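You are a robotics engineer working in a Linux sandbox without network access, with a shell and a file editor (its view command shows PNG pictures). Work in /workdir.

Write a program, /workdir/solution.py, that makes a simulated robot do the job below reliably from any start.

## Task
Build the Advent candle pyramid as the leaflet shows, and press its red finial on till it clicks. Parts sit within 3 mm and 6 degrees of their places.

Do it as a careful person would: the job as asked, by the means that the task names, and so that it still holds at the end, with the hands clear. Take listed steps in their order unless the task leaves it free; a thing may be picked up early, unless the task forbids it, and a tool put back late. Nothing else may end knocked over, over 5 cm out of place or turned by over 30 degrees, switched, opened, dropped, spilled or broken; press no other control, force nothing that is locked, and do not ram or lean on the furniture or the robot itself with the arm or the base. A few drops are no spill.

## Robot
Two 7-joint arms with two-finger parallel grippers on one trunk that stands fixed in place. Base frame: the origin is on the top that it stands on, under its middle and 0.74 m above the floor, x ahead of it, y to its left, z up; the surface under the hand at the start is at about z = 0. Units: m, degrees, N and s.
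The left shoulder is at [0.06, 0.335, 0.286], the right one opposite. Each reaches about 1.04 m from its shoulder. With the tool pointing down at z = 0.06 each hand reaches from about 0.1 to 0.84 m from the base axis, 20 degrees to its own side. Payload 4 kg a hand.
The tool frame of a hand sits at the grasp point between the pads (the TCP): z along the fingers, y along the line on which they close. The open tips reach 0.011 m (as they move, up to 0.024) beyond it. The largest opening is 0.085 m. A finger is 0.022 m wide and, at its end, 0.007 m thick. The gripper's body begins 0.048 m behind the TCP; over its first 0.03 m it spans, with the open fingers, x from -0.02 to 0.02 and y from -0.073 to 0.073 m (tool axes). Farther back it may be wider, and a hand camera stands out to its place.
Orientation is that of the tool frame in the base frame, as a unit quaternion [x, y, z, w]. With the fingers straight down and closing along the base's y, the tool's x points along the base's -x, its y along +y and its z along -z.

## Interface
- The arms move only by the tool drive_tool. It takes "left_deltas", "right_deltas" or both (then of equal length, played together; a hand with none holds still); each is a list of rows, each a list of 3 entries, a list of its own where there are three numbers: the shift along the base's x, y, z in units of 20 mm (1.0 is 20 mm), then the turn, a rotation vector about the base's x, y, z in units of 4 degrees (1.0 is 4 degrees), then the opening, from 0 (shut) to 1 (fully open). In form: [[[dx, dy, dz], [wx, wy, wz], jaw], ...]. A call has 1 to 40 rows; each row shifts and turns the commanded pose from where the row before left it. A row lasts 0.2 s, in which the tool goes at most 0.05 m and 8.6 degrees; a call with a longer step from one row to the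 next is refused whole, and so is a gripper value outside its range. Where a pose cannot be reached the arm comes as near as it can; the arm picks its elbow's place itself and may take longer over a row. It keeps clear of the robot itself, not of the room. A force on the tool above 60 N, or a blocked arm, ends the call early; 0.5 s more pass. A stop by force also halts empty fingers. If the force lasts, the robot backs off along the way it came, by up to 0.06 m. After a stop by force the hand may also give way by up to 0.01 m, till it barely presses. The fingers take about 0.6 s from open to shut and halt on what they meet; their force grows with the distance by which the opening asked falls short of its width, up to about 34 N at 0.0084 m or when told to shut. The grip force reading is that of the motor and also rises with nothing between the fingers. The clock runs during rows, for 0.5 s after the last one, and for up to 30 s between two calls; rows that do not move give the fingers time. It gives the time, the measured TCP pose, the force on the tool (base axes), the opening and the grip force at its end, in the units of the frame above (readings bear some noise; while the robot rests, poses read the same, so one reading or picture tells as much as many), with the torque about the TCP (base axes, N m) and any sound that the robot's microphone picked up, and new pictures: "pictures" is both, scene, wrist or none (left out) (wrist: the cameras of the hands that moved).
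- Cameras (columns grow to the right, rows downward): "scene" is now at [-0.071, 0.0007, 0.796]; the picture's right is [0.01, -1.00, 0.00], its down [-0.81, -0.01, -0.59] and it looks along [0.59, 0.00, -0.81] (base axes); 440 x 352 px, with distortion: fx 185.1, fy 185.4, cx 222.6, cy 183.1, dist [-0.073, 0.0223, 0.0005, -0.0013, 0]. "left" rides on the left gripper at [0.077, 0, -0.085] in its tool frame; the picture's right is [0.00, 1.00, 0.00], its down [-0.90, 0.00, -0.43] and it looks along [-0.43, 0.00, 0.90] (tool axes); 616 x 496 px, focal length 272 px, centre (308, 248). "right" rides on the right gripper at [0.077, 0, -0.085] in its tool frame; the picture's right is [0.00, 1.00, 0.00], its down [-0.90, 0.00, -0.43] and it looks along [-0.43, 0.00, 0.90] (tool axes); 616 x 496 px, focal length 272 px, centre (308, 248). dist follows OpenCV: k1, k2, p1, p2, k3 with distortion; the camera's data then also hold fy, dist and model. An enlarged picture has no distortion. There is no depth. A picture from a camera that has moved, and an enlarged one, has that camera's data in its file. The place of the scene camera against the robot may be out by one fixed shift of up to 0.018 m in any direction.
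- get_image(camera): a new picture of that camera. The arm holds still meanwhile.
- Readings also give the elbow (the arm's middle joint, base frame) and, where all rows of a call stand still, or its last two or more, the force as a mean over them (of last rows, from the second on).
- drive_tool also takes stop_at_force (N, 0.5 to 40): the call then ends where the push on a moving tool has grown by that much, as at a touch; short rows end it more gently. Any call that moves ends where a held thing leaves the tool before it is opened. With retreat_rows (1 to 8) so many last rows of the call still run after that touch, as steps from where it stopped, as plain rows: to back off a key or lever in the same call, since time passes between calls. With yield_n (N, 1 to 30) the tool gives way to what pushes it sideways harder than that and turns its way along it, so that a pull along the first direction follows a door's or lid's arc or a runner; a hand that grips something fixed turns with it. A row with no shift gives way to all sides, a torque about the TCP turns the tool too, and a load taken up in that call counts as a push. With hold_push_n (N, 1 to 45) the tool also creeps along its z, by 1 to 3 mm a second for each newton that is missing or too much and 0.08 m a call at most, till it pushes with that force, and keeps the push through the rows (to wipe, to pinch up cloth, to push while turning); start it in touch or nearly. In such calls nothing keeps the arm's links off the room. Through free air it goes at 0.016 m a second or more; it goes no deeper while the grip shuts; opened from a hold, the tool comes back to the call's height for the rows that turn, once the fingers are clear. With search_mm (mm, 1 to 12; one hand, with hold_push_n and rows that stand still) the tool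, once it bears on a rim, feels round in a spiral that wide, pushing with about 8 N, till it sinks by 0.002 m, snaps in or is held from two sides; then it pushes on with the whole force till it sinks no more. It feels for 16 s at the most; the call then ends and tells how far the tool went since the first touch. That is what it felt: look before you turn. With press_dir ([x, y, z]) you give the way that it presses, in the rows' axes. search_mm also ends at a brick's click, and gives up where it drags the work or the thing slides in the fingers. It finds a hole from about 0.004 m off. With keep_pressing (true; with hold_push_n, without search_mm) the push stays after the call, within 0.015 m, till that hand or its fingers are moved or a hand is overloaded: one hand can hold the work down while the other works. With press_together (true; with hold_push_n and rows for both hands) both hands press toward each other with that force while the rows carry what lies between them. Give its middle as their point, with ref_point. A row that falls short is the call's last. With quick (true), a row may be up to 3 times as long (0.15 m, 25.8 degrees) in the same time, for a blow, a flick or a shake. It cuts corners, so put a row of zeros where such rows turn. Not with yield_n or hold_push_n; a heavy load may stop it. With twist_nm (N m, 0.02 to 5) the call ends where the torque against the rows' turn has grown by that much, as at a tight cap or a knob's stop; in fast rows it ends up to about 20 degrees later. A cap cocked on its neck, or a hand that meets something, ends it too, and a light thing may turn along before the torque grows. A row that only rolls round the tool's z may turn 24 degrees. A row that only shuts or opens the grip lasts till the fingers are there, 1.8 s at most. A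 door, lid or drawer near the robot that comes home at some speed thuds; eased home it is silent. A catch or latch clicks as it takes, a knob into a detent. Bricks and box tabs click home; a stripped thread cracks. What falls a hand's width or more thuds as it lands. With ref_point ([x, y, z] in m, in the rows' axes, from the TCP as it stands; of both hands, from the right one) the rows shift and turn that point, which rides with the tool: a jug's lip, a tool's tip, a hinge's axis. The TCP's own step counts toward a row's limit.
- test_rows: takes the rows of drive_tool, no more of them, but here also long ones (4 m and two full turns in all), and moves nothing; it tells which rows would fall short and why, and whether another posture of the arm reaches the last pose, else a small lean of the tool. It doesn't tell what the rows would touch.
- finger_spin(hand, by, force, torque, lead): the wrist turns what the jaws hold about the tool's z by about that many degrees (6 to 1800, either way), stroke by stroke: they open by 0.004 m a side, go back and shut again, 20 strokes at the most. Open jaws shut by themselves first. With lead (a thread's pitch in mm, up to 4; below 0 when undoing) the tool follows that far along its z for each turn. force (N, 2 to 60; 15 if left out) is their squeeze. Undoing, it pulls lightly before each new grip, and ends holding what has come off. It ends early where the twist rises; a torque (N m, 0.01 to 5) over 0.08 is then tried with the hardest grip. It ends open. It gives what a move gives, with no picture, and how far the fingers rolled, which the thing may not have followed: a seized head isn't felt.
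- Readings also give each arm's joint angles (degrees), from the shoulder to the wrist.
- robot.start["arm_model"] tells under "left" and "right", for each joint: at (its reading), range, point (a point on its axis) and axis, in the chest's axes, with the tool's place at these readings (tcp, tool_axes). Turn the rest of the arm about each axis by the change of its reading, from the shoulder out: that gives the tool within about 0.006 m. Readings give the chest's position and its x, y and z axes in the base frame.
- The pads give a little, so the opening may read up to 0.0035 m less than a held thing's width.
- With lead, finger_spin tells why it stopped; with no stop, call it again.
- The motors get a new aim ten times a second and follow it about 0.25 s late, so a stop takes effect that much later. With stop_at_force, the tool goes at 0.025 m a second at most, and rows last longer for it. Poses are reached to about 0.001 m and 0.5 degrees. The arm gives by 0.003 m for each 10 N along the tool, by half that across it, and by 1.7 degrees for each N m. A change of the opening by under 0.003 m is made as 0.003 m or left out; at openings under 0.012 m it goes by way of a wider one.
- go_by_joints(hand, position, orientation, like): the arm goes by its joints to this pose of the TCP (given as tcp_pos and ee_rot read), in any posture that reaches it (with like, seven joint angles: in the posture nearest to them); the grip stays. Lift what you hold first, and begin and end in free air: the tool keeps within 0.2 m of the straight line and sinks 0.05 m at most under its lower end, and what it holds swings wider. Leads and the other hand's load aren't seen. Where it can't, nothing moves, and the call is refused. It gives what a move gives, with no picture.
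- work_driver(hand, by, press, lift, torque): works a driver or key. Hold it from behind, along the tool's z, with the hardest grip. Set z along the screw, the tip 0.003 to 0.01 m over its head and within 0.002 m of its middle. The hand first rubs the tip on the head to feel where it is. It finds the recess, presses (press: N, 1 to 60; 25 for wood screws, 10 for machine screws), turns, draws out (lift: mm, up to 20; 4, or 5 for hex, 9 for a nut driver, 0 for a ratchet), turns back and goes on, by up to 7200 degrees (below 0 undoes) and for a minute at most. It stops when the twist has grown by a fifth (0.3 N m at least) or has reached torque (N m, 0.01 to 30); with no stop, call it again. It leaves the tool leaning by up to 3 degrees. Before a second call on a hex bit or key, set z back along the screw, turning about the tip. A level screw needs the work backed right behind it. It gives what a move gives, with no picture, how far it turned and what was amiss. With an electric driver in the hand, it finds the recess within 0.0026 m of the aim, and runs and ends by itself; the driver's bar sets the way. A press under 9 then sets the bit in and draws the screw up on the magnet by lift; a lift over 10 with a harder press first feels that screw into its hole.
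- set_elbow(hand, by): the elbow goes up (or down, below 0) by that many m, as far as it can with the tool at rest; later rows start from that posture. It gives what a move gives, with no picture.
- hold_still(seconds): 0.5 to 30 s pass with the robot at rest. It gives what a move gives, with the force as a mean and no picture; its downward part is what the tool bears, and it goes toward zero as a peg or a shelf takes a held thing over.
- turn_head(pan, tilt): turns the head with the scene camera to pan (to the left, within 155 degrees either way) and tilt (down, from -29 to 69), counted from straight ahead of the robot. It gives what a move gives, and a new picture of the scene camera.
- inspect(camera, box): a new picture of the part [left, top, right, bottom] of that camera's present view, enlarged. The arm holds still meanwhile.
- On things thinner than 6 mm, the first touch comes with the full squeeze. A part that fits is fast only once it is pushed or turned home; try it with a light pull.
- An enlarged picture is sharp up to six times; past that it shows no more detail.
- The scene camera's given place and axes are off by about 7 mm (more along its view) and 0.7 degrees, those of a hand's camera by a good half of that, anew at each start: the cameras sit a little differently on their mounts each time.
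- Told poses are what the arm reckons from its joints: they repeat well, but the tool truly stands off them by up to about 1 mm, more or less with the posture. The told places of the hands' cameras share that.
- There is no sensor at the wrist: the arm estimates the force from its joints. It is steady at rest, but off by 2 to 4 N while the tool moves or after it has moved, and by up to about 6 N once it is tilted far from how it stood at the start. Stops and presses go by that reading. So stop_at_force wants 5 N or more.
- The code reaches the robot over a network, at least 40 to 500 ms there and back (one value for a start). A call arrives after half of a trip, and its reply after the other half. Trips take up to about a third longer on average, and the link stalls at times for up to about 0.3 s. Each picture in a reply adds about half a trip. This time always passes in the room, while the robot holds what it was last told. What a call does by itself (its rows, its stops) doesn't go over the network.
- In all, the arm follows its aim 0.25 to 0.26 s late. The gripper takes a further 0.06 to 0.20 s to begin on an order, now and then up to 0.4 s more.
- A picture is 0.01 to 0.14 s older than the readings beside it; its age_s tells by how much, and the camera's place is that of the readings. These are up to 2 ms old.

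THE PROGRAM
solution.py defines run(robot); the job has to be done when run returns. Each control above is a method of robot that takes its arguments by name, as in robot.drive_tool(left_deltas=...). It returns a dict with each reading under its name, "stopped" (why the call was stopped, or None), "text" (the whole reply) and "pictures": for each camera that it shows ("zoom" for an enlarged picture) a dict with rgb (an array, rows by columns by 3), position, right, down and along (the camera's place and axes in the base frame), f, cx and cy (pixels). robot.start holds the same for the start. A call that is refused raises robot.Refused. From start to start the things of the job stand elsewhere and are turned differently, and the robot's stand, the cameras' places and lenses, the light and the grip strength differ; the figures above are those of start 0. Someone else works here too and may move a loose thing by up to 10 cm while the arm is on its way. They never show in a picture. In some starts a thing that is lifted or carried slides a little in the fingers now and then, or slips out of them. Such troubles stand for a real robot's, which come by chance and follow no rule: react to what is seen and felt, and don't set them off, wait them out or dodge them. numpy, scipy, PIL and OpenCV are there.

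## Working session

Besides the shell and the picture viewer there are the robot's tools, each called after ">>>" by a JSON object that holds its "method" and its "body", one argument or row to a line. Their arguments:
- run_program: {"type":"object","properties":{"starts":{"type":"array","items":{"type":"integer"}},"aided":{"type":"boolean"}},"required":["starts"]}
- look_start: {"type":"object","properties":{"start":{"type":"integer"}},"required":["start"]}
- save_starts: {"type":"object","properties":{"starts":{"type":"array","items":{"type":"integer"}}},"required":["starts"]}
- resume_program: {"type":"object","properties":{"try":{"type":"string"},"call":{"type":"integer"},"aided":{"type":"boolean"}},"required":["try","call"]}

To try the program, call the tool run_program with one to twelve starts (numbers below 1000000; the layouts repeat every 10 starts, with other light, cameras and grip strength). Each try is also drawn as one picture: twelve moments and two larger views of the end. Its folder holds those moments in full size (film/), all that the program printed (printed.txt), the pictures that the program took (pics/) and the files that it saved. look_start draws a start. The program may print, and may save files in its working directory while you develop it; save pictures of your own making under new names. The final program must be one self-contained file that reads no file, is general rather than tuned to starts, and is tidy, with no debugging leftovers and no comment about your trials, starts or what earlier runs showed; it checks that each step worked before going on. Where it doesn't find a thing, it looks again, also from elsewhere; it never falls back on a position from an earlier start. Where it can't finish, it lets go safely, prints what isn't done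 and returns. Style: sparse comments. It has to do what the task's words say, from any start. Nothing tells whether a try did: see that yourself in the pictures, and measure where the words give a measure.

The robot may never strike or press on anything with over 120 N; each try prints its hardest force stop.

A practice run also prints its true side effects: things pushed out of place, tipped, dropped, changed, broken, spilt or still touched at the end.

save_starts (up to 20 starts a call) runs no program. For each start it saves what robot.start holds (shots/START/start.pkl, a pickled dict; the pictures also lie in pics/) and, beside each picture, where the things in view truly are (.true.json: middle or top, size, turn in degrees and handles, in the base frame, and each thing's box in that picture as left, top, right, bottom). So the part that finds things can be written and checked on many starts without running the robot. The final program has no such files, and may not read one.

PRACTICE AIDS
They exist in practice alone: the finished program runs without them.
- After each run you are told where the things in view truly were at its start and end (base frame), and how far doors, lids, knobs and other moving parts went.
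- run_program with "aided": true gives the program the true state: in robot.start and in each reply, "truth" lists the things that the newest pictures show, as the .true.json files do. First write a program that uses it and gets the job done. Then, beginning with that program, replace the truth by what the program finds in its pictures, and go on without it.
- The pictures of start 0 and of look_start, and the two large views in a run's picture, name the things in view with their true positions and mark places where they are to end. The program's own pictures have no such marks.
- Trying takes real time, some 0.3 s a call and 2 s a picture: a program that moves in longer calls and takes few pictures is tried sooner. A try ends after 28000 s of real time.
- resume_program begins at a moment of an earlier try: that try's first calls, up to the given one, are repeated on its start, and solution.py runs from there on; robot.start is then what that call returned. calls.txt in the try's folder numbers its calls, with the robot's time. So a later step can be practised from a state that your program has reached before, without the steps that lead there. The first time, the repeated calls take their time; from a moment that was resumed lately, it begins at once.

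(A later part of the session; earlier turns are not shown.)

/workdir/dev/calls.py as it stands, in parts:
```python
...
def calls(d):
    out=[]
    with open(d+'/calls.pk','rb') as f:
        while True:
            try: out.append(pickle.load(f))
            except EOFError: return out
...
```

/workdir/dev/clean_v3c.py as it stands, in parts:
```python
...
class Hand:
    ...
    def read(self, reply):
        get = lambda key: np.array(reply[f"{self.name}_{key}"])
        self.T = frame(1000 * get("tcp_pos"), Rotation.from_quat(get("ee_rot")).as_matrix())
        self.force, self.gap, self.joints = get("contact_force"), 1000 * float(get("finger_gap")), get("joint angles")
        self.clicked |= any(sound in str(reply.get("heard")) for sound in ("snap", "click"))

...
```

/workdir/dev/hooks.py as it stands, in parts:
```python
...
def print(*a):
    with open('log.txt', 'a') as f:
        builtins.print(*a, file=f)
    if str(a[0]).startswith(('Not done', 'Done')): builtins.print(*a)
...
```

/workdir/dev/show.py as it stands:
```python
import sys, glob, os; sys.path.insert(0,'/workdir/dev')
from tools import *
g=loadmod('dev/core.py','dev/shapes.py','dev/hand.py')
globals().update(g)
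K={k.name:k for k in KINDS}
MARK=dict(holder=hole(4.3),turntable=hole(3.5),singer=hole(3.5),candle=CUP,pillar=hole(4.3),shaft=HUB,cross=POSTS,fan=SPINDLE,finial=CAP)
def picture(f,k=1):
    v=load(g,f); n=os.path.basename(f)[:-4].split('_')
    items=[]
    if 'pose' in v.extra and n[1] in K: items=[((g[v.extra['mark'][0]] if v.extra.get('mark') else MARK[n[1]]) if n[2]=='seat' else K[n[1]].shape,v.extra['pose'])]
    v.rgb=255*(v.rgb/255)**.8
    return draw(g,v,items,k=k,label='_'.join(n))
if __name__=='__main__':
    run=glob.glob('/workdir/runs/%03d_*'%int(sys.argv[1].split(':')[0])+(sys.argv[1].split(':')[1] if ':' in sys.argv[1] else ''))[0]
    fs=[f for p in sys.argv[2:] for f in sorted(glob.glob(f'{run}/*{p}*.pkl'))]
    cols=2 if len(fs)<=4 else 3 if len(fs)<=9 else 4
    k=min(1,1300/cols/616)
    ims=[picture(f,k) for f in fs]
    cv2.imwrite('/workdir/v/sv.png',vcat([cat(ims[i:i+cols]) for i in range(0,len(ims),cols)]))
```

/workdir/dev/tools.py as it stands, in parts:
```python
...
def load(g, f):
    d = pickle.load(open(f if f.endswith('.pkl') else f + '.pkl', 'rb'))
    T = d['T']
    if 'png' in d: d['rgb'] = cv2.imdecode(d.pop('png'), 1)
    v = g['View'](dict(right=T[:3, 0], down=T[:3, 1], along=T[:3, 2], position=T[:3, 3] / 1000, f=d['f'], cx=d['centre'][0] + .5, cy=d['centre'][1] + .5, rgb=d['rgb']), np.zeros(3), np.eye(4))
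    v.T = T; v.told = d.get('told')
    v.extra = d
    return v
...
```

```bash
cd /workdir && awk '/^pillar call/{n++} n>=3' runs/031_start604/log.txt | grep -v "test lean" | cut -c1-230 | sed -n 1,110p
```

```text
pillar call 394
 chose z 94 play 13 drawback 0 room 15.0
 measure pillar [ 366.54 -338.37   16.02] moved [0.38 0.49 0.02] yaw 0.0 score 0.63 share 0.71
 measure pillar [ 366.43 -338.17   16.02] moved [-0.11  0.2   0.02] yaw -0.0 score 0.68 share 0.66
 chose z 94 play 13 drawback 0 room 15.3
 closed yaw -225 lean 0 gap 15.2 [0.8 1.8 1.2] off [-0.06 -0.06 -0.2 ]
 chose z 94 play 13 drawback 0 room 30.0
DROP pillar row 10 [423.9 -86.1 270.5]
   [407 drive_tool] the held thing left the tool
Trouble: the pillar slipped out of the fingers
base right [505.03 -34.86  20.  ] yaw -14.4 score 0.69
 turn 0.8 moved [ 0.57 -0.02 -0.02] by 119.9 score 0.76
 measure pillar [570.85 -51.66  20.03] moved [-0.22 -0.48  0.03] yaw 45.7 score 0.57 share 0.66
 measure pillar [522.54  30.76  20.03] moved [ 0.61 -0.79  0.03] yaw 45.7 score 0.68 share 0.74
 measure candle [573.99   5.28  23.93] moved [-0.66 -0.24 -0.01] yaw 0.7 score 0.73 share 0.87
 measure candle [464.6   33.54  23.95] moved [-1.23  0.14 -0.  ] yaw 0.7 score 0.70 share 0.86
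 measure candle [ 545.54 -103.97   23.95] moved [-1.7  -0.28 -0.  ] yaw 0.7 score 0.71 share 0.85
 measure candle [436.6  -75.38  23.94] moved [-1.19  0.22 -0.01] yaw 0.7 score 0.71 share 0.84
 measure singer [483.38 -57.34  31.  ] moved [-0.16 -0.17  0.01] yaw -133.0 score 0.76 share 0.76
 measure singer [496.15  -4.4   30.99] moved [-0.56 -0.4  -0.01] yaw 105.2 score 0.72 share 0.74
 measure singer [536.2  -42.33  31.  ] moved [-0.24 -0.57  0.  ] yaw -13.3 score 0.47 share 0.57
 seek [423.86 -86.38] 61s 298,16,6:0.35 298,16,6:0.35 300,26,5:0.20 289,28,25:0.17 285,8,18:0.16 298,-128,26:0.15 293,-26,28:0.14 288,-59,20:0.14
 examine pillar [300.96  16.76   7.28] tilt 90.0 axis [0.29 0.96 0.  ] low -0.6 [0.41 1.   0.09 1.   0.42 1.   0.42 1.   0.08 1.   0.07 1.  ]
pillar call 441
 examine pillar [300.93  17.03   7.07] tilt 90.4 axis [ 0.29  0.96 -0.01] low -1.2 [0.54 1.   0.1  1.   0.54 1.   0.54 1.   0.08 1.   0.08 1.  ]
 clear grips 120
 chose z 10 play 13 drawback 0 room 30.0
 closed yaw 253 lean 0 gap 14.8 [1.  0.4 2.3] off [-0.67 -0.66 -0.43]
   [457 drive_tool] stopped in row 5 (left hand): the held thing left the tool; the commanded pose is now the measured one
Trouble: the pillar slipped out of the fingers
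base left [506.44 -34.51  20.  ] yaw -14.3 score 0.70
 turn 0.7 moved [ 0.04  0.13 -0.07] by -120.1 score 0.78
 measure pillar [572.34 -52.03  20.02] moved [0.91 1.07 0.02] yaw 45.4 score 0.58 share 0.68
 measure pillar [523.86  30.76  20.02] moved [0.28 1.18 0.01] yaw 45.4 score 0.68 share 0.81
 measure candle [574.81   4.72  23.92] moved [-0.07  0.91 -0.02] yaw 0.4 score 0.77 share 0.86
 measure candle [466.18  33.54  23.93] moved [ 0.52  0.84 -0.02] yaw 0.4 score 0.70 share 0.87
 measure candle [ 547.14 -104.46   23.94] moved [ 1.32  0.81 -0.02] yaw 0.4 score 0.74 share 0.81
 measure candle [437.3  -75.63  23.93] moved [ 0.25  0.44 -0.02] yaw 0.4 score 0.71 share 0.85
 measure singer [484.68 -57.3   30.97] moved [ 0.74  0.82 -0.02] yaw -133.4 score 0.76 share 0.77
 measure singer [497.32  -4.65  30.98] moved [ 0.24  0.63 -0.01] yaw 104.8 score 0.74 share 0.75
 measure singer [537.43 -42.38  30.99] moved [ 0.58  1.12 -0.01] yaw -13.7 score 0.46 share 0.54
 seek [380.    11.26] 70s 313,-4,7:0.39 313,-4,7:0.39 308,-14,5:0.19 310,-14,13:0.19 392,157,11:0.16 392,157,11:0.16 418,162,7:0.15 408,161,7:0.14
 examine pillar [313.38  -4.75   8.18] tilt 89.7 axis [-0.43 -0.9   0.01] low -0.1 [0.58 1.   0.11 1.   0.58 1.   0.57 1.   0.58 1.   0.57 1.  ]
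pillar call 491
 examine pillar [313.25  -4.77   8.08] tilt 89.8 axis [-0.43 -0.9   0.  ] low 0.0 [0.56 1.   0.1  1.   0.56 1.   0.55 1.   0.57 1.   0.55 1.  ]
 clear grips 168
 chose z 10 play 13 drawback 0 room 30.0
 closed yaw -115 lean 0 gap 15.2 [1.3 2.2 2.1] off [-0.4   0.46 -0.03]
 offered pillar [ 1.56  1.48 -3.53] [-0.78  0.05 -0.05] score 0.36 share 0.32
 closed yaw 180 lean 46 gap 15.2 [-0.4  0.   1.6] off [ 0.06 -0.21  0.54]
 chose z 94 play 13 drawback 0 room 30.0
 seat yaw 181 [440.12 -18.4   20.  ] moved [0.3  0.04 0.  ] score 0.89 share 0.98
 seat yaw 181 [440.48 -18.26  20.01] moved [0.36 0.13 0.  ] score 0.88 share 0.97
 grip [  0.16  -0.34 118.52] moved [-0.    0.57  0.  ] [-0.35 -0.    0.  ] score 0.62 share 0.76 gap 15.2 | slid [-1.   0.   0.5] [0. 0. 0.] 0.62 vs 0.62 share 0
 insert gate 11 [ 0.04 -0.13 13.37] -> [-0.36  0.17 -0.73] [1.6 0.3 0.5] False
 measure pillar [440.21 -18.17  20.01] moved [-0.27  0.09  0.01] yaw 90.4 score 0.59 share 0.74
 check pillar off [0.4  0.27 0.01] error 0.0 orbit 0
pillar call 531
 chose z 94 play 13 drawback 0 room 30.0
 measure pillar [ 368.17 -390.42   16.02] moved [0.   0.44 0.02] yaw -0.0 score 0.61 share 0.70
 measure pillar [ 368.37 -390.34   16.01] moved [0.21 0.08 0.01] yaw 0.0 score 0.64 share 0.71
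 chose z 94 play 13 drawback 0 room 30.0
 closed yaw -180 lean 0 gap 15.6 [1.9 0.1 2.1] off [ 0.03 -0.34 -0.1 ]
 chose z 94 play 13 drawback 0 room 30.0
 seat yaw -180 [ 487.69 -100.7    20.  ] moved [-0.78  0.69 -0.  ] score 0.90 share 0.97
 seat yaw -180 [ 487.79 -100.82   20.  ] moved [ 0.09 -0.12  0.  ] score 0.89 share 0.96
 grip [ -0.26   0.18 118.2 ] moved [ 0.   -0.44  0.  ] [ 0.25  0.   -0.  ] score 0.63 share 0.72 gap 15.6 | slid [0. 0. 0.] [0. 0. 0.] 0.63 vs 0.63 share 0
 insert gate 11 [ 0.23  0.15 13.7 ] -> [ 0.19  0.15 -0.  ] [0.  0.2 5.2] False
 measure pillar [ 488.07 -101.06   20.02] moved [ 0.28 -0.23  0.02] yaw 0.4 score 0.62 share 0.69
 check pillar off [-0.41  0.33  0.  ] error 0.0 orbit 0
shaft call 558
 chose z 86 play 13 drawback 0 room 30.0
 measure shaft [ 452.65 -231.88   16.01] moved [ 0.48 -1.02  0.01] yaw -0.0 score 0.62 share 0.79
 chose z 86 play 13 drawback 0 room 30.0
 closed yaw -180 lean 0 gap 7.2 [-0.4  0.5  3.8] off [0.25 0.44 0.6 ]
 chose z 86 play 13 drawback 0 room 29.7
 seat yaw -179 [504.94 -35.    51.  ] moved [-1.27  0.28 -0.  ] score 0.79 share 0.91
 seat yaw -179 [505.22 -34.75  50.99] moved [ 0.28  0.26 -0.  ] score 0.77 share 0.89
 grip [ -0.47   0.14 110.9 ] moved [ 0.   -0.18  0.  ] [0.1 0.  0. ] score 0.55 share 0.66 gap 7.2 | slid [-1.   0.   1.5] [0. 0. 0.] 0.55 vs 0.55 share 0
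 insert gate 12 [-0.46 -0.24 15.01] -> [0.04 0.06 0.01] [0.9 1.9 3.9] False
 turn 1.1 moved [-0.81  0.44 -0.04] by 0.4 score 0.65
 measure shaft [505.5  -34.82  51.  ] moved [ 1.1  -0.51  0.  ] yaw 1.5 score 0.43 share 0.72
 check shaft off [ 0.1   0.03 -0.01] error 0.0 orbit 0
cross call 583
 chose z 1 play 13 drawback 0 room 30.0
 measure cross [534.43 265.3   25.97] moved [ 1.03  2.44 -0.03] yaw 3.2 score 0.80 share 0.79
 chose z 1 play 13 drawback 0 room 30.0
 closed yaw 138 lean 0 gap 44.8 [-0.3  1.1  0.8] off [ 0.01 -0.34  0.74]
 chose z 1 play 13 drawback 0 room 11.8
 seat yaw 210 [506.5  -35.39 140.05] moved [0.88 0.19 0.05] score 0.62 share 0.49
 seat yaw 210 [507.05 -35.13 162.75] moved [0.55 0.26 0.  ] score 0.70 share 0.96
 grip [-0.13 -0.35 23.3 ] moved [ 0.   -0.02  0.  ] [ 0.   -0.    0.41] score 0.70 share 0.69 gap 44.8 | slid [1.  0.  0.5] [0. 0. 0.] 0.73 vs 0.70 share 0
   [601 drive_tool] stopped in row 9 (left hand): the held thing left the tool; the commanded pose is now the measured one
Trouble: the cross slipped out of the fingers
base left [505.62 -35.58  20.  ] yaw -14.6 score 0.32
 turn 0.7 moved [ 0.53  0.14 -0.01] by 119.6 score 0.30
 measure shaft [506.01 -30.24  50.99] moved [0.06 4.9  0.  ] yaw 1.0 score 0.10 share 0.18
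 measure shaft [501.56 -32.2   50.99] moved [-4.39  2.93 -0.  ] yaw 1.0 score 0.05 share 0.17
 measure shaft [504.83 -34.48  50.99] moved [-1.13  0.65  0.  ] yaw 1.0 score 0.14 share 0.21
A shaft has been knocked out of its seat.
 measure pillar [ 489.06 -101.33   20.03] moved [1.18 0.15 0.03] yaw 0.3 score 0.64 share 0.79
 measure pillar [438.56 -22.46  20.01] moved [-1.61 -3.94  0.01] yaw 90.3 score 0.57 share 0.49
 measure pillar [569.73 -50.51  20.  ] moved [-2.51  2.09 -0.  ] yaw 45.3 score 0.15 share 0.18
 measure pillar [571.76 -54.77  20.  ] moved [-0.47 -2.17  0.  ] yaw 45.3 score 0.45 share 0.21
 measure pillar [521.78  32.19  20.  ] moved [-2.11  1.91  0.  ] yaw 45.3 score 0.28 share 0.17
 measure pillar [519.63  32.19  20.  ] moved [-4.27  1.91 -0.  ] yaw 45.3 score 0.18 share 0.14
 measure pillar [522.89  28.4   20.  ] moved [-1.   -1.87  0.  ] yaw 45.3 score 0.07 share 0.16
A pillar has been knocked out of its seat.
 measure candle [575.     4.43  23.92] moved [ 0.2   0.27 -0.02] yaw 0.3 score 0.77 share 0.87
 measure candle [465.75  33.    23.93] moved [-0.46 -0.15 -0.02] yaw 0.3 score 0.75 share 0.85
```

View /workdir/runs/031_start604/film.png

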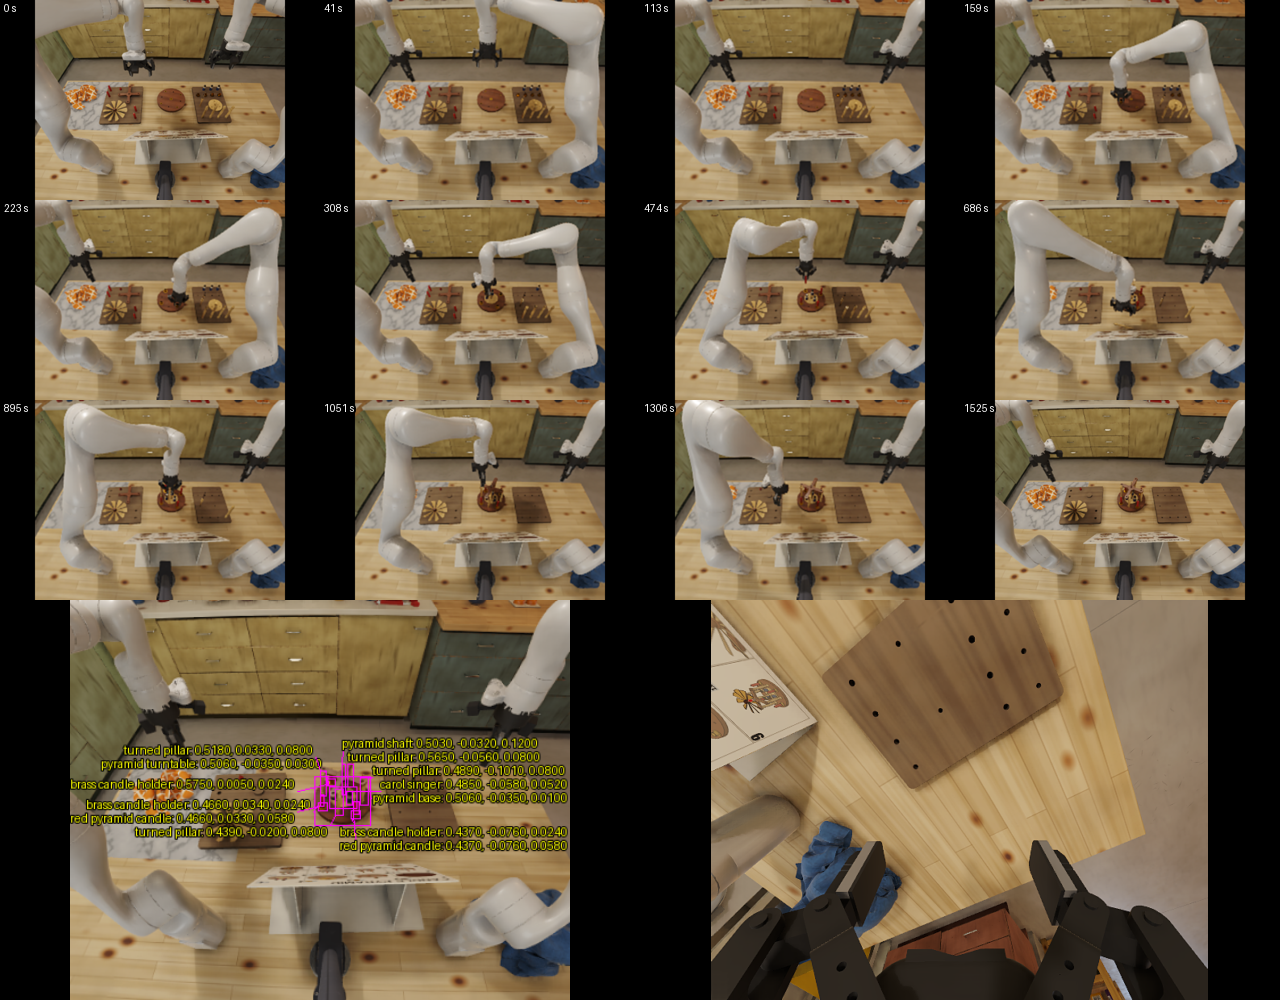

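```bash
cd /workdir && cat dev/showf.py; ls runs/031_start604 | awk -F_ '$1>=595' | tr '\n' ' '; awk '/^cross call/{n++} n>=1' runs/031_start604/log.txt | grep -v "test lean" | cut -c1-230 | sed -n 25,60p; grep -n "" runs/031_start604/calls.txt | sed -n 595,606p | cut -c1-200
```

```text
import sys; sys.path.insert(0,'/workdir/dev')
from show import *
fs=[f for p in sys.argv[1:] for f in sorted(glob.glob('/workdir/runs/'+p+'*.pkl'))]
cols=2 if len(fs)<=2 else 3 if len(fs)<=12 else 4
k=min(1,1300/cols/616)
ims=[picture(f,k) for f in fs]
cv2.imwrite('/workdir/v/sv.png',vcat([cat(ims[i:i+cols]) for i in range(0,len(ims),cols)]))
595_cross_seat.pkl 597_cross_grip.pkl 605_base.pkl 606_turntable_turn.pkl 608_shaft_measure.pkl 610_shaft_measure.pkl 612_shaft_measure.pkl 614_pillar_measure.pkl 616_pillar_measure.pkl 618_pillar_measure.pkl 620_pillar_measure.pkl 622_pillar_measure.pkl 624_pillar_measure.pkl 626_pillar_measure.pkl 628_candle_measure.pkl 630_candle_measure.pkl 632_candle_measure.pkl 634_candle_measure.pkl 636_singer_measure.pkl 638_singer_measure.pkl 640_singer_measure.pkl 642_singer_measure.pkl 644_singer_measure.pkl 647_cross_seek.pkl 649_cross_seek.pkl 651_cross_seek.pkl 653_cross_seek.pkl 659_cross_examine0.pkl 659_cross_examine1.pkl 659_cross_examine2.pkl 665_cross_examine0.pkl 665_cross_examine1.pkl 665_cross_examine2.pkl 671_cross_examine0.pkl 671_cross_examine1.pkl 671_cross_examine2.pkl 677_cross_examine0.pkl 677_cross_examine1.pkl 677_cross_examine2.pkl 680_cross_seek.pkl 682_cross_seek.pkl 688_cross_examine0.pkl 688_cross_examine1.pkl 688_cross_examine2.pkl 694_cross_examine0.pkl 694_cross_examine1.pkl 694_cross_examine2.pkl 696_cross_seek.pkl 698_cross_seek.pkl 704_cross_examine0.pkl 704_cross_examine1.pkl 704_cross_examine2.pkl 710_cross_examine0.pkl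 710_cross_examine1.pkl 710_cross_examine2.pkl 713_cross_seek.pkl 715_cross_seek.pkl 718_cross_seek.pkl 720_cross_seek.pkl 722_cross_seek.pkl 724_cross_seek.pkl 730_cross_examine0.pkl 730_cross_examine1.pkl 730_cross_examine2.pkl 736_cross_examine0.pkl 736_cross_examine1.pkl 736_cross_examine2.pkl 739_cross_seek.pkl 741_cross_seek.pkl calls.pk calls.txt film film.png log.txt pics printed.txt solution.py A pillar has been knocked out of its seat.
 measure candle [575.     4.43  23.92] moved [ 0.2   0.27 -0.02] yaw 0.3 score 0.77 share 0.87
 measure candle [465.75  33.    23.93] moved [-0.46 -0.15 -0.02] yaw 0.3 score 0.75 share 0.85
 measure candle [ 546.59 -105.12   23.93] moved [-0.37 -0.13 -0.02] yaw 0.3 score 0.76 share 0.88
 measure candle [436.95 -75.95  23.93] moved [-0.21  0.03 -0.02] yaw 0.3 score 0.76 share 0.90
 measure singer [485.01 -58.18  30.98] moved [ 0.73 -1.04 -0.01] yaw -133.5 score 0.52 share 0.62
 measure singer [496.95  -2.09  31.  ] moved [-0.06  2.42 -0.  ] yaw 104.7 score 0.16 share 0.15
 measure singer [492.96  -4.61  30.99] moved [-4.05 -0.1  -0.  ] yaw 104.7 score 0.08 share 0.06
 measure singer [497.35  -4.71  30.99] moved [ 0.34 -0.2  -0.01] yaw 104.7 score 0.72 share 0.76
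 measure singer [537.2  -42.53  30.98] moved [ 0.14 -0.23 -0.01] yaw -13.8 score 0.47 share 0.58
 seek [507.39 -34.83] 7s 500,-31,140:0.38
 seek [507.39 -34.83] 127s 497,-176,74:0.28 458,-119,143:0.26 432,-155,78:0.26 484,-134,108:0.26 482,-132,120:0.25 485,-136,113:0.25 454,-150,84:0.25 498,-170,98:0.25
 examine cross [ 507.01 -184.15   54.31] tilt 109.5 axis [-0.04  0.94 -0.33] low -9.2 [0.14 1.   0.15 1.   0.01 1.   0.01 1.   0.01 1.   0.01 1.  ]
 examine cross [ 466.96 -122.91  159.92] tilt 65.7 axis [ 0.03 -0.91  0.41] low 90.2 [0.01 1.   0.1  1.   0.02 1.   0.02 1.   0.01 1.   0.01 1.  ]
 examine cross [ 461.55 -180.99   62.04] tilt 113.6 axis [-0.09  0.91 -0.4 ] low -2.3 [0.06 1.   0.07 1.   0.01 1.   0.01 1.   0.01 1.  ]
 examine cross [ 470.77 -152.13  117.43] tilt 114.3 axis [-0.04  0.91 -0.41] low 49.9 [0.06 1.   0.13 1.   0.02 1.   0.02 1.   0.01 1.   0.02 1.  ]
 seek (540, 0) 15s 409,153,15:0.10 409,154,14:0.09 427,154,15:0.09 500,-29,156:0.07 548,165,8:0.07 452,161,6:0.07 548,164,9:0.07 495,158,14:0.06
 examine cross [406.37 152.85  24.83] tilt 32.6 axis [-0.1   0.53  0.84] low -13.1 [0.01 1.   0.01 1.   0.01 1.  ]
 examine cross [423.68 163.14  25.15] tilt 133.5 axis [ 0.02 -0.73 -0.69] low -35.4 [0.03 1.   0.03 1.   0.01 1.  ]
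 seek (540, 330) 14s 398,328,18:0.17 397,328,17:0.17 392,331,19:0.17 408,332,17:0.16 404,336,26:0.16 403,336,24:0.15 400,338,18:0.15 388,356,15:0.08
 examine cross [395.9  328.58  24.7 ] tilt 176.4 axis [ 0.05  0.03 -1.  ] low 14.7 [0.06 1.   0.06 1.   0.06 1.   0.04 1.   0.06 1.   0.05 1.  ]
 examine cross [410.69 332.48  16.07] tilt 2.6 axis [-0.   -0.05  1.  ] low 17.5 [0.03 1.   0.03 1.   0.05 1.   0.04 1.   0.04 1.   0.04 1.  ]
 seek (540, -330) 2s 
 seek (330, 0) 3s 
 seek (330, 330) 12s 389,345,23:0.12 396,327,21:0.11 411,332,15:0.11 405,326,15:0.10 401,339,20:0.09 398,338,16:0.09 379,423,8:0.06 386,327,18:0.06
 examine cross [390.81 332.2   18.23] tilt 2.0 axis [-0.03 -0.02  1.  ] low 21.2 [0.04 1.   0.04 1.   0.05 1.   0.04 1.   0.05 1.   0.04 1.  ]
 examine cross [391.67 334.    15.07] tilt 7.9 axis [-0.13 -0.02  0.99] low 9.6 [0.04 1.   0.04 1.   0.06 1.   0.05 1.   0.07 1.   0.05 1.  ]
 seek (330, -330) 2s 
Not done, as the fallen cross is nowhere to be seen. Still to be set: pillar, shaft, cross, fan, finial
595:595 985.9 s inspect
596:596 987.3 s drive_tool
597:597 987.5 s inspect
598:598 988.7 s drive_tool
599:599 989.5 s drive_tool
600:600 990.3 s drive_tool
601:601 992.4 s drive_tool
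602:602 994.0 s drive_tool
603:603 995.7 s drive_tool
604:604 997.7 s drive_tool
605:605 997.9 s get_image
606:606 1014.0 s inspect
```

```bash
cd /workdir && python3 dev/showf.py 031_start604/597 031_start604/605 031_start604/606 031_start604/608 031_start604/647 031_start604/649; python3 - <<'EOF'
import pickle,numpy as np
np.set_printoptions(precision=2,suppress=True,linewidth=200)
f=open('/workdir/runs/031_start604/calls.pk','rb')
while True:
    try: n,name,kw,r=pickle.load(f)
    except EOFError: break
    if 596<=n<=603: print(n,name,len(kw.get('left_deltas',[])),{k:v for k,v in kw.items() if 'deltas' not in k},np.array(r['left_tcp_pos'])*1000,r['left_finger_gap'],r['left_contact_force'],r['stopped'],r.get('heard'))
EOF
```

```text
596 drive_tool 3 {} [505.7 -36.  244. ] 0.0448 [-0.4, -0.2, 0.1] None None
598 drive_tool 1 {} [507.  -34.7 232.4] 0.0448 [-0.6, 0.9, 0.7] None None
599 drive_tool 1 {} [509.6 -32.7 228.2] 0.0448 [0.4, -0.4, 0.9] None None
600 drive_tool 1 {} [507.6 -35.2 226.3] 0.0448 [0.8, -0.2, 0.8] None None
601 drive_tool 19 {'stop_at_force': 10} [507.8 -35.  209.2] 0.0332 [0.2, 0.3, 1.0] stopped in row 9 (left hand): the held thing left the tool; the commanded pose is now the measured one None
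602 drive_tool 3 {} [507.6 -35.  209. ] 0.0448 [0.2, 0.3, 1.1] None None
603 drive_tool 5 {} [508.  -34.6 270.2] 0.0448 [0.5, 0.8, -1.7] None None
```

View /workdir/v/sv.png

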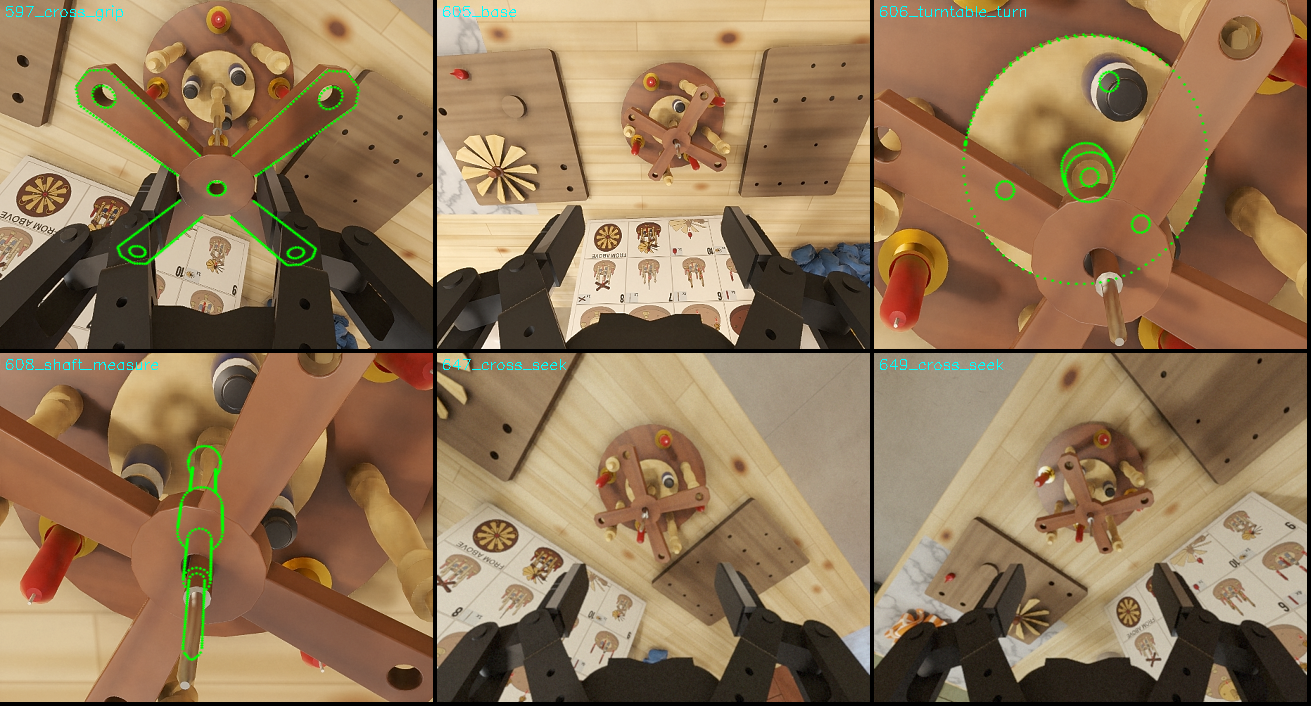

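```bash
cd /workdir && for d in runs/0*; do if [ -f $d/log.txt ]; then python3 - $d <<'EOF'
import sys,re
d=sys.argv[1]
L=open(d+'/log.txt').read().split('\n')
for i,l in enumerate(L):
    if 'slipped out' in l and not any(x.startswith('DROP') for x in L[max(0,i-3):i]):
        prev=[x for x in L[max(0,i-4):i]]
        print(d[5:],l[9:30],'|',' / '.join(x.strip()[:48] for x in prev[-3:]))
    if l.startswith(('SLID','SWUNG')): print(d[5:],l,L[i+1][:110])
EOF
fi; done; grep -l "slipped" runs/*/printed.txt
```

```text
019_start21  the singer slipped o | closed yaw -170 gap 18.0 [ 0.7 -0.7  4.1] off [  / grip [ 0.06  0.05 47.33] moved [0.   0.64 0.14]  / [159 drive_tool] stopped in row 6 (right hand): 
019_start33  the holder slipped o | closed yaw -180 gap 20.8 [ 0.8 -0.8  2.1] off [  / grip [-1.06  0.65 30.16] moved [-0.    0.82  0.2 / [94 drive_tool] heard: thud / stopped in row 7 (
024_start104 the cross slipped out | [705 drive_tool] stopped in row 6 (left hand): t / insert gate 22.7 [-0.11 -0.07 25.66] -> [ 0.58   / [709 drive_tool] stopped in row 1 (left hand): t
024_start109 the singer slipped ou | measure singer [ 590.02 -388.81   16.01] moved [ / closed yaw -165 lean 0 gap 17.5 [-0.8  1.4  1.4] / [206 drive_tool] stopped in row 14 (right hand):
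026_start0 SLID  grip [ 0.02  0.68 48.3 ] moved [-0.   -0.16 -1.8 ] [-0.09  0.   -0.  ] score 0.54 share 0.62 gap 17.9 | slid 
026_start7 SLID  grip [-0.34 -0.47 48.  ] moved [-0.   -0.04 -1.53] [0.02 0.   0.  ] score 0.54 share 0.67 gap 17.9 | slid [-0
028_start7 SLID  grip [-0.5   0.59 25.43] moved [-0.    0.21 -2.99] [-0.01  0.    0.09] score 0.63 share 0.34 gap 45.5 | slid 
028_start7 SLID  grip [-0.51  0.89 22.44] moved [-0.   -0.29  1.89] [-0.   0.   0.6] score 0.65 share 0.48 gap 45.5 | slid [-1
030_start502 SLID  grip [-0.14  0.   29.  ] moved [-0.   -0.03  3.75] [-0.26  0.   -0.  ] score 0.60 share 0.66 gap 19.9 | slid 
030_start502 SLID  grip [  0.49  -0.02 118.4 ] moved [0.   0.09 2.6 ] [-0.08 -0.   -0.  ] score 0.67 share 0.67 gap 15.1 | slid 
030_start502 SLID  grip [  0.87  -0.17 118.1 ] moved [-0.   -0.02  2.06] [0.05 0.   0.  ] score 0.62 share 0.78 gap 15.1 | slid 
030_start502 the fan slipped out o | closed yaw 183 lean 0 gap 18.0 [ 0.8  1.3 -0.6]  / chose z 15 play 13 drawback 0 room 13.3 / [836 drive_tool] stopped in row 1 (left hand): t
030_start505 SLID  grip [-0.12 -0.46 59.8 ] moved [-0.    0.08  1.94] [ 0.04 -0.   -0.  ] score 0.73 share 0.81 gap 13.9 | slid 
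030_start505 SLID  grip [ -0.58   0.02 118.6 ] moved [ 0.   -0.29  4.38] [ 0.15 -0.   -0.  ] score 0.58 share 0.58 gap 15.3 | sl
030_start505 SWUNG  grip [ 0.39  0.04 31.81] moved [-2.71 -0.13  1.87] [  0.56 -15.27   0.74] score 0.36 share 0.58 gap 16.7 | sl
030_start506 SWUNG  grip [-0.04  1.07 48.07] moved [-8.66  1.26 -0.99] [ -1.79 -16.09  -0.59] score 0.31 share 0.52 gap 17.5 | sl
031_start601 SLID  grip [ -0.11   0.11 118.1 ] moved [0.  0.1 2.3] [-0.06  0.    0.  ] score 0.62 share 0.75 gap 15.1 | slid [0.
031_start601 the shaft slipped out | closed yaw -124 lean 20 gap 8.8 [-0.9 -0.3  0.4] / lay down [345.   -60.    30.12] lean 1 / [594 drive_tool] stopped in row 5 (right hand): 
031_start604 the pillar slipped ou | chose z 10 play 13 drawback 0 room 30.0 / closed yaw 253 lean 0 gap 14.8 [1.  0.4 2.3] off / [457 drive_tool] stopped in row 5 (left hand): t
031_start604 the cross slipped out | seat yaw 210 [507.05 -35.13 162.75] moved [0.55  / grip [-0.13 -0.35 23.3 ] moved [ 0.   -0.02  0.  / [601 drive_tool] stopped in row 9 (left hand): t
031_start608 SLID  grip [ 0.13  0.   29.5 ] moved [-0.    0.34  1.6 ] [ 0.1 -0.   0. ] score 0.56 share 0.75 gap 20.5 | slid [ 0
031_start608 SWUNG  grip [ 0.49 -0.74 39.88] moved [ 1.82  0.19 -0.59] [-0.08  2.76  0.32] score 0.61 share 0.55 gap 18.0 | slid 
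031_start608 SWUNG  grip [ 2.31 -0.55 39.29] moved [ 4.84  0.04 -1.65] [ 0.58 14.51  4.05] score 0.33 share 0.49 gap 17.6 | slid 
031_start610 SLID  grip [-1.74  0.16 31.22] moved [-0.    0.9  -2.87] [ 0.82 -0.    0.  ] score 0.35 share 0.34 gap 19.8 | slid 
031_start610 SWUNG  grip [-1.78 -0.07 28.35] moved [-0.41  0.22  0.71] [-5.33  8.24 -0.01] score 0.35 share 0.70 gap 19.8 | slid 
031_start610 SLID  grip [-0.08  0.   47.9 ] moved [-0.    0.37  2.11] [ 0.34 -0.    0.  ] score 0.60 share 0.66 gap 17.6 | slid 
runs/019_start21/printed.txt
runs/019_start33/printed.txt
runs/029_start411/printed.txt
```

```bash
cd /workdir && awk '/^pillar call/{n++} n>=4' runs/031_start608/log.txt | grep -v "test lean" | grep -v "^ press" | cut -c1-200 | sed -n 1,120p; python3 dev/showf.py $(ls runs/031_start608/*.pkl | awk -F/ '{split($3,a,"_"); if (a[1]>=540) print $2"/"$3}' | sed 's/.pkl//' | grep -v examine[12] | head -20)
```

```text
pillar call 485
 chose z 94 play 13 drawback 0 room 30.0
 measure pillar [ 358.06 -384.     16.01] moved [-1.    0.06  0.01] yaw 0.0 score 0.63 share 0.70
 measure pillar [ 358.12 -384.18   16.01] moved [ 0.06 -0.19  0.01] yaw 0.0 score 0.62 share 0.65
 chose z 94 play 13 drawback 0 room 30.0
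 closed yaw -180 lean 0 gap 15.5 [ 0.2 -1.2  0.6] off [0.08 0.32 0.5 ]
 chose z 94 play 13 drawback 0 room 30.0
 seat yaw -174 [466.23 -89.26  20.  ] moved [-0.74  0.26  0.  ] score 0.89 share 0.97
 seat yaw -174 [466.41 -89.01  20.  ] moved [0.17 0.24 0.  ] score 0.87 share 0.97
 grip [ -0.33   0.37 118.8 ] moved [-0.    0.03  0.  ] [-0.04 -0.    0.  ] score 0.61 share 0.71 gap 15.5 | slid [-1.   0.   1.5] [0. 0. 0.] 0.61 vs 0.61 share 0
 insert gate 11 [ 0.96  0.17 14.1 ] -> [ 0.86 -0.03  0.1 ] [ 0.6 -3.5  4. ] False
 measure pillar [466.99 -88.96  20.02] moved [0.58 0.05 0.02] yaw 4.9 score 0.66 share 0.65
 check pillar off [0.01 0.56 0.  ] error 0.0 orbit 0
shaft call 511
 chose z 86 play 13 drawback 0 room 30.0
 measure shaft [ 465.4  -239.32   16.  ] moved [0.34 0.73 0.  ] yaw 0.0 score 0.64 share 0.83
 chose z 86 play 13 drawback 0 room 30.0
 closed yaw -180 lean 0 gap 7.2 [ 2.1 -0.4  1.1] off [ 0.4 -0.2  0. ]
 chose z 86 play 13 drawback 0 room 29.7
 seat yaw -173 [495.32 -27.14  50.99] moved [-0.82  1.18 -0.01] score 0.74 share 0.86
 seat yaw -173 [496.09 -27.57  50.98] moved [ 0.78 -0.43 -0.01] score 0.72 share 0.87
 grip [ -0.4    0.32 110.3 ] moved [ 0.   -0.13  0.  ] [0.1 0.  0. ] score 0.58 share 0.60 gap 7.2 | slid [-1.   0.   3.5] [0. 0. 0.] 0.58 vs 0.58 share 0
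 insert gate 12 [ 0.1  -0.35 15.02] -> [ 0.31 -0.28  1.12] [ 0.4 -1.2  3.9] False
 turn 0.7 moved [-0.49  1.03  0.08] by 0.2 score 0.64
 measure shaft [496.3  -27.24  50.99] moved [ 0.7 -0.7  0. ] yaw 5.6 score 0.44 share 0.72
 check shaft off [ 0.66  0.05 -0.02] error 0.0 orbit 0
cross call 534
 chose z 1 play 13 drawback 0 room 30.0
 measure cross [536.53 266.97  25.97] moved [ 2.9  -2.11 -0.03] yaw -0.4 score 0.80 share 0.80
 chose z 1 play 13 drawback 0 room 30.0
 closed yaw 225 lean 0 gap 44.6 [0.9 0.5 0. ] off [0.12 0.18 0.74]
 chose z 1 play 13 drawback 0 room 11.8
 seat yaw 200 [495.44 -29.84 140.03] moved [-0.4  -1.89  0.03] score 0.59 share 0.55
 seat yaw 200 [496.07 -29.27 162.74] moved [0.64 0.57 0.  ] score 0.73 share 0.96
 grip [-0.19 -0.64 23.3 ] moved [ 0.   -0.08  0.  ] [-0.03 -0.    0.64] score 0.69 share 0.66 gap 44.6 | slid [1.  0.  0.5] [0. 0. 0.] 0.70 vs 0.69 share 0
 insert gate 59.5 [-0.14  0.24 62.76] -> [ 0.46  0.34 24.26] [-0.7  2.7  1.3] False
 insert gate 22.7 [ 0.46  0.34 24.26] -> [ 0.16  0.44 13.96] [ 0.6  0.9 -0.4] False
 insert gate 11 [ 0.1   0.01 13.06] -> [0.2  0.44 0.17] [-0.4  2.1  3.7] False
 measure cross [495.99 -28.99 139.98] moved [ 0.55  0.85 -0.06] yaw -25.6 score 0.71 share 0.82
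 check cross off [ 0.15 -1.04  0.03] error 0.5 orbit 0
fan call 558
 chose z 15 play 13 drawback 0 room 30.0
 measure fan [408.36 349.93  16.08] moved [-1.28  0.84  0.08] yaw 17.5 score 0.85 share 0.63
 chose z 15 play 13 drawback 0 room 30.0
 closed yaw 183 lean 0 gap 18.0 [0.3 0.3 1.5] off [ 0.11 -0.21 -0.17]
 chose z 15 play 13 drawback 0 room 12.8
DROP fan row 14 [401.5  14.1 228.5]
   [567 drive_tool] the held thing left the tool
Trouble: the fan slipped out of the fingers
base left [495.84 -29.45  20.  ] yaw -25.1 score 0.42
 seek [401.64  14.71] 22s 377,27,25:0.66 377,27,25:0.66 376,27,26:0.16 374,35,7:0.07
 examine fan [377.97  26.94  24.31] tilt 8.3 axis [-0.13  0.05  0.99] low 2.9 [0.47 1.   0.45 1.   0.47 1.   0.47 1.  ]
cross call 581
 measure cross [495.79 -30.28 140.05] moved [0.52 0.28 0.01] yaw -25.6 score 0.72 share 0.67
 check cross off [ 0.66 -0.76  0.03] error 0.2 orbit 0
fan call 583
 examine fan [377.51  26.74  24.13] tilt 8.3 axis [-0.13  0.05  0.99] low 2.7 [0.44 1.   0.43 1.   0.44 1.   0.44 1.  ]
 clear grips 12
 chose z 15 play 13 drawback 0 room 14.4
 closed yaw 192 lean 8 gap 18.0 [-1.   1.8  1.3] off [-0.48  0.07  0.65]
 chose z 15 play 13 drawback 0 room 12.8
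 seat yaw 158 [489.23 -27.23 162.7 ] moved [-5.9   2.29  0.  ] score 0.39 share 0.24
 grip [ 0.49 -0.72 39.88] moved [ 0.   -0.11  0.  ] [-0.01 -0.   -0.14] score 0.70 share 0.42 gap 18.0 | slid [0.2 0.  0. ] [-0. -2.  0.] 0.72 vs 0.70 share 0
   [604 drive_tool] stopped in row 6 (left hand): the force on the tool changed by as much as was asked; the commanded pose now lies on the row's line, as far along as the tool got
 insert gate 37 [-0.15 -0.11 39.92] -> [ 0.75 -0.55 37.22] [1.2 1.2 1.7] True
 grip [ 0.49 -0.83 39.88] moved [0.   0.02 0.  ] [-0.   -0.    0.09] score 0.69 share 0.40 gap 18.0 | slid [0.2 0.  0. ] [-0. -2.  0.] 0.71 vs 0.69 share 0
   [609 drive_tool] stopped in row 6 (left hand): the force on the tool changed by as much as was asked; the commanded pose now lies on the row's line, as far along as the tool got
 insert gate 37 [ 0.1   0.04 39.51] -> [ 0.16 -0.26 37.31] [0.7 0.1 1.2] True
 grip [ 0.49 -0.81 39.88] moved [0.   0.06 0.  ] [ 0.   -0.    0.18] score 0.70 share 0.42 gap 18.0 | slid [0.6  0.   0.01] [-0. -1.  0.] 0.72 vs 0.70 share 0
   [614 drive_tool] stopped in row 6 (left hand): the force on the tool changed by as much as was asked; the commanded pose now lies on the row's line, as far along as the tool got
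 insert gate 37 [ 1.36  0.17 39.62] -> [ 1.54 -0.41 37.31] [1.2 1.6 0.9] True
 grip [ 0.49 -0.76 39.88] moved [0.   0.02 0.  ] [-0.01 -0.    0.02] score 0.70 share 0.42 gap 18.0 | slid [0.6  0.   0.01] [-0. -1. -0.] 0.71 vs 0.70 share 0
   [623 drive_tool] stopped in row 8 (left hand): the force on the tool changed by as much as was asked; the commanded pose now lies on the row's line, as far along as the tool got
 insert gate 37 [ 0.35  1.35 39.22] -> [ 1.52  0.16 36.72] [0.1 0.5 0.1] True
SWUNG
 grip [ 0.49 -0.74 39.88] moved [ 1.82  0.19 -0.59] [-0.08  2.76  0.32] score 0.61 share 0.55 gap 18.0 | slid [ 1.78  0.   -0.53] [ 0.  2. -0.] 0.72 vs 0.61 share 0
   [629 drive_tool] stopped in row 8 (left hand): the force on the tool changed by as much as was asked; the commanded pose now lies on the row's line, as far along as the tool got
 insert gate 37 [-0.65  0.66 40.45] -> [-0.13  0.18 34.64] [0.5 1.9 2.2] True
SWUNG
 grip [ 2.31 -0.55 39.29] moved [ 4.84  0.04 -1.65] [ 0.58 14.51  4.05] score 0.33 share 0.49 gap 17.6 | slid [ 4.78  0.   -0.74] [ 0.72 15.    3.95] 0.68 vs 0.33 share 0
   [639 drive_tool] stopped in row 6 (left hand): the force on the tool changed by as much as was asked; the commanded pose now lies on the row's line, as far along as the tool got
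 insert gate 37 [-1.08  0.13 39.66] -> [-0.68 -0.67 37.46] [1.5 0.8 2. ] True
 grip [ 7.15 -0.52 37.65] moved [-0.   -0.03  0.  ] [-0.08  0.    0.12] score 0.69 share 0.50 gap 17.6 | slid [-0.34  0.    0.12] [-0. -1.  0.] 0.70 vs 0.69 share 0
   [644 drive_tool] stopped in row 7 (left hand): the force on the tool changed by as much as was asked; the commanded pose now lies on the row's line, as far along as the tool got
 insert gate 37 [-0.78 -1.23 39.56] -> [ 0.63 -1.32 37.33] [0.4 0.6 1. ] True
 grip [ 7.15 -0.55 37.65] moved [-0.    0.01  0.  ] [-0.03 -0.    0.  ] score 0.69 share 0.51 gap 17.6 | slid [-0.34  0.    0.12] [ 0. -1. -0.] 0.71 vs 0.69 share 0
   [649 drive_tool] stopped in row 6 (left hand): the force on the tool changed by as much as was asked; the commanded pose now lies on the row's line, as far along as the tool got
 insert gate 37 [ 1.   -1.16 39.96] -> [ 1.91 -1.11 37.42] [1.  2.6 2.1] True
 grip [ 7.14 -0.53 37.65] moved [-0.   -0.01  0.  ] [ 0.03 -0.    0.02] score 0.70 share 0.52 gap 17.6 | slid [-0.34  0.    0.12] [ 0. -1.  0.] 0.71 vs 0.70 share 0
   [656 drive_tool] stopped in row 7 (left hand): the force on the tool changed by as much as was asked; the commanded pose now lies on the row's line, as far along as the tool got
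 insert gate 37 [ 2.12  0.02 41.16] -> [ 3.5  -0.68 37.42] [-0.9  0.2  2.6] True
 grip [ 7.14 -0.55 37.65] moved [-0.    0.01  0.  ] [ 0.02 -0.    0.03] score 0.68 share 0.52 gap 17.6 | slid [-0.34  0.    0.12] [-0. -1. -0.] 0.70 vs 0.68 share 0
   [661 drive_tool] stopped in row 6 (left hand): the force on the tool changed by as much as was asked; the commanded pose now lies on the row's line, as far along as the tool got
 insert gate 37 [ 2.21  1.62 39.55] -> [ 2.5   0.75 37.52] [1.1 0.9 1.4] True
 grip [ 7.14 -0.54 37.65] moved [-0.   -0.04  0.  ] [ 0.02 -0.    0.05] score 0.68 share 0.52 gap 17.6 | slid [-0.34  0.    0.12] [-0. -1. -0.] 0.70 vs 0.68 share 0
   [666 drive_tool] stopped in row 6 (left hand): the force on the tool changed by as much as was asked; the commanded pose now lies on the row's line, as far along as the tool got
 insert gate 37 [ 0.59  2.37 40.05] -> [ 1.24  1.56 37.53] [1.5 1.1 0.5] True
 grip [ 7.14 -0.58 37.65] moved [-0.   -0.04  0.  ] [ 0.01 -0.    0.05] score 0.69 share 0.52 gap 17.6 | slid [0. 0. 0.] [0. 0. 0.] 0.69 vs 0.69 share 0
   [671 drive_tool] stopped in row 6 (left hand): the force on the tool changed by as much as was asked; the commanded pose now lies on the row's line, as far along as the tool got
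 insert gate 37 [-0.95  2.1  40.16] -> [ 0.02  1.53 37.42] [2.3 1.1 2.1] True
 grip [ 7.14 -0.62 37.65] moved [-0.    0.04  0.  ] [ 0.01 -0.    0.02] score 0.71 share 0.52 gap 17.6 | slid [0. 0. 0.] [0. 0. 0.] 0.71 vs 0.71 share 0
   [676 drive_tool] stopped in row 6 (left hand): the force on the tool changed by as much as was asked; the commanded pose now lies on the row's line, as far along as the tool got
 insert gate 37 [-2.01  1.76 39.45] -> [-0.8   0.37 37.22] [0.3 2.3 1.8] True
 grip [ 7.14 -0.57 37.65] moved [-0.    0.01  0.  ] [ 0.03 -0.    0.03] score 0.70 share 0.52 gap 17.6 | slid [-0.34  0.    0.12] [-0. -1. -0.] 0.70 vs 0.70 share 0
   [681 drive_tool] stopped in row 7 (left hand): the force on the tool changed by as much as was asked; the commanded pose now lies on the row's line, as far along as the tool got
 insert gate 37 [-2.32  0.35 40.14] -> [-2.42 -0.75 37.54] [0.9 0.9 2.3] True
 grip [ 7.14 -0.56 37.65] moved [-0.  0.  0.] [ 0.02 -0.    0.04] score 0.70 share 0.52 gap 17.6 | slid [-0.34  0.    0.12] [-0. -1.  0.] 0.70 vs 0.70 share 0
   [686 drive_tool] stopped in row 6 (left hand): the force on the tool changed by as much as was asked; the commanded pose now lies on the row's line, as far along as the tool got
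 insert gate 37 [-1.62 -1.66 39.94] -> [-1.42 -2.36 37.34] [1.2 0.4 2.6] True
 grip [ 7.14 -0.56 37.65] moved [-0.   -0.08  0.  ] [0.04 0.   0.09] score 0.70 share 0.53 gap 17.6 | slid [-0.34  0.    0.12] [ 0. -1.  0.] 0.71 vs 0.70 share 0
   [691 drive_tool] stopped in row 6 (left hand): the force on the tool changed by as much as was asked; the commanded pose now lies on the row's line, as far along as the tool got
 insert gate 37 [-0.81 -2.26 40.74] -> [-0.5  -2.77 37.21] [0.4 0.1 2.3] True
 grip [ 7.14 -0.64 37.65] moved [-0.    0.04  0.  ] [ 0.03 -0.   -0.02] score 0.70 share 0.52 gap 17.6 | slid [0. 0. 0.] [0. 0. 0.] 0.70 vs 0.70 share 0
   [696 drive_tool] stopped in row 7 (left hand): the force on the tool changed by as much as was asked; the commanded pose now lies on the row's line, as far along as the tool got
 insert gate 37 [ 0.77 -2.63 40.04] -> [ 0.72 -2.65 37.33] [2.3 1.5 2.8] True
 grip [ 7.14 -0.6  37.65] moved [-0.   -0.02  0.  ] [0.02 0.   0.05] score 0.71 share 0.54 gap 17.6 | slid [0. 0. 0.] [0. 0. 0.] 0.71 vs 0.71 share 0
   [703 drive_tool] stopped in row 7 (left hand): the force on the tool changed by as much as was asked; the commanded pose now lies on the row's line, as far along as the tool got
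 insert gate 37 [ 1.69 -1.34 39.88] -> [ 3.03 -2.73 37.33] [2.8 0.3 1.1] True
 grip [ 7.13 -0.62 37.65] moved [0.   0.01 0.  ] [ 0.03 -0.    0.04] score 0.69 share 0.51 gap 17.6 | slid [0. 0. 0.] [0. 0. 0.] 0.69 vs 0.69 share 0
Trouble: the fan did not go in
```

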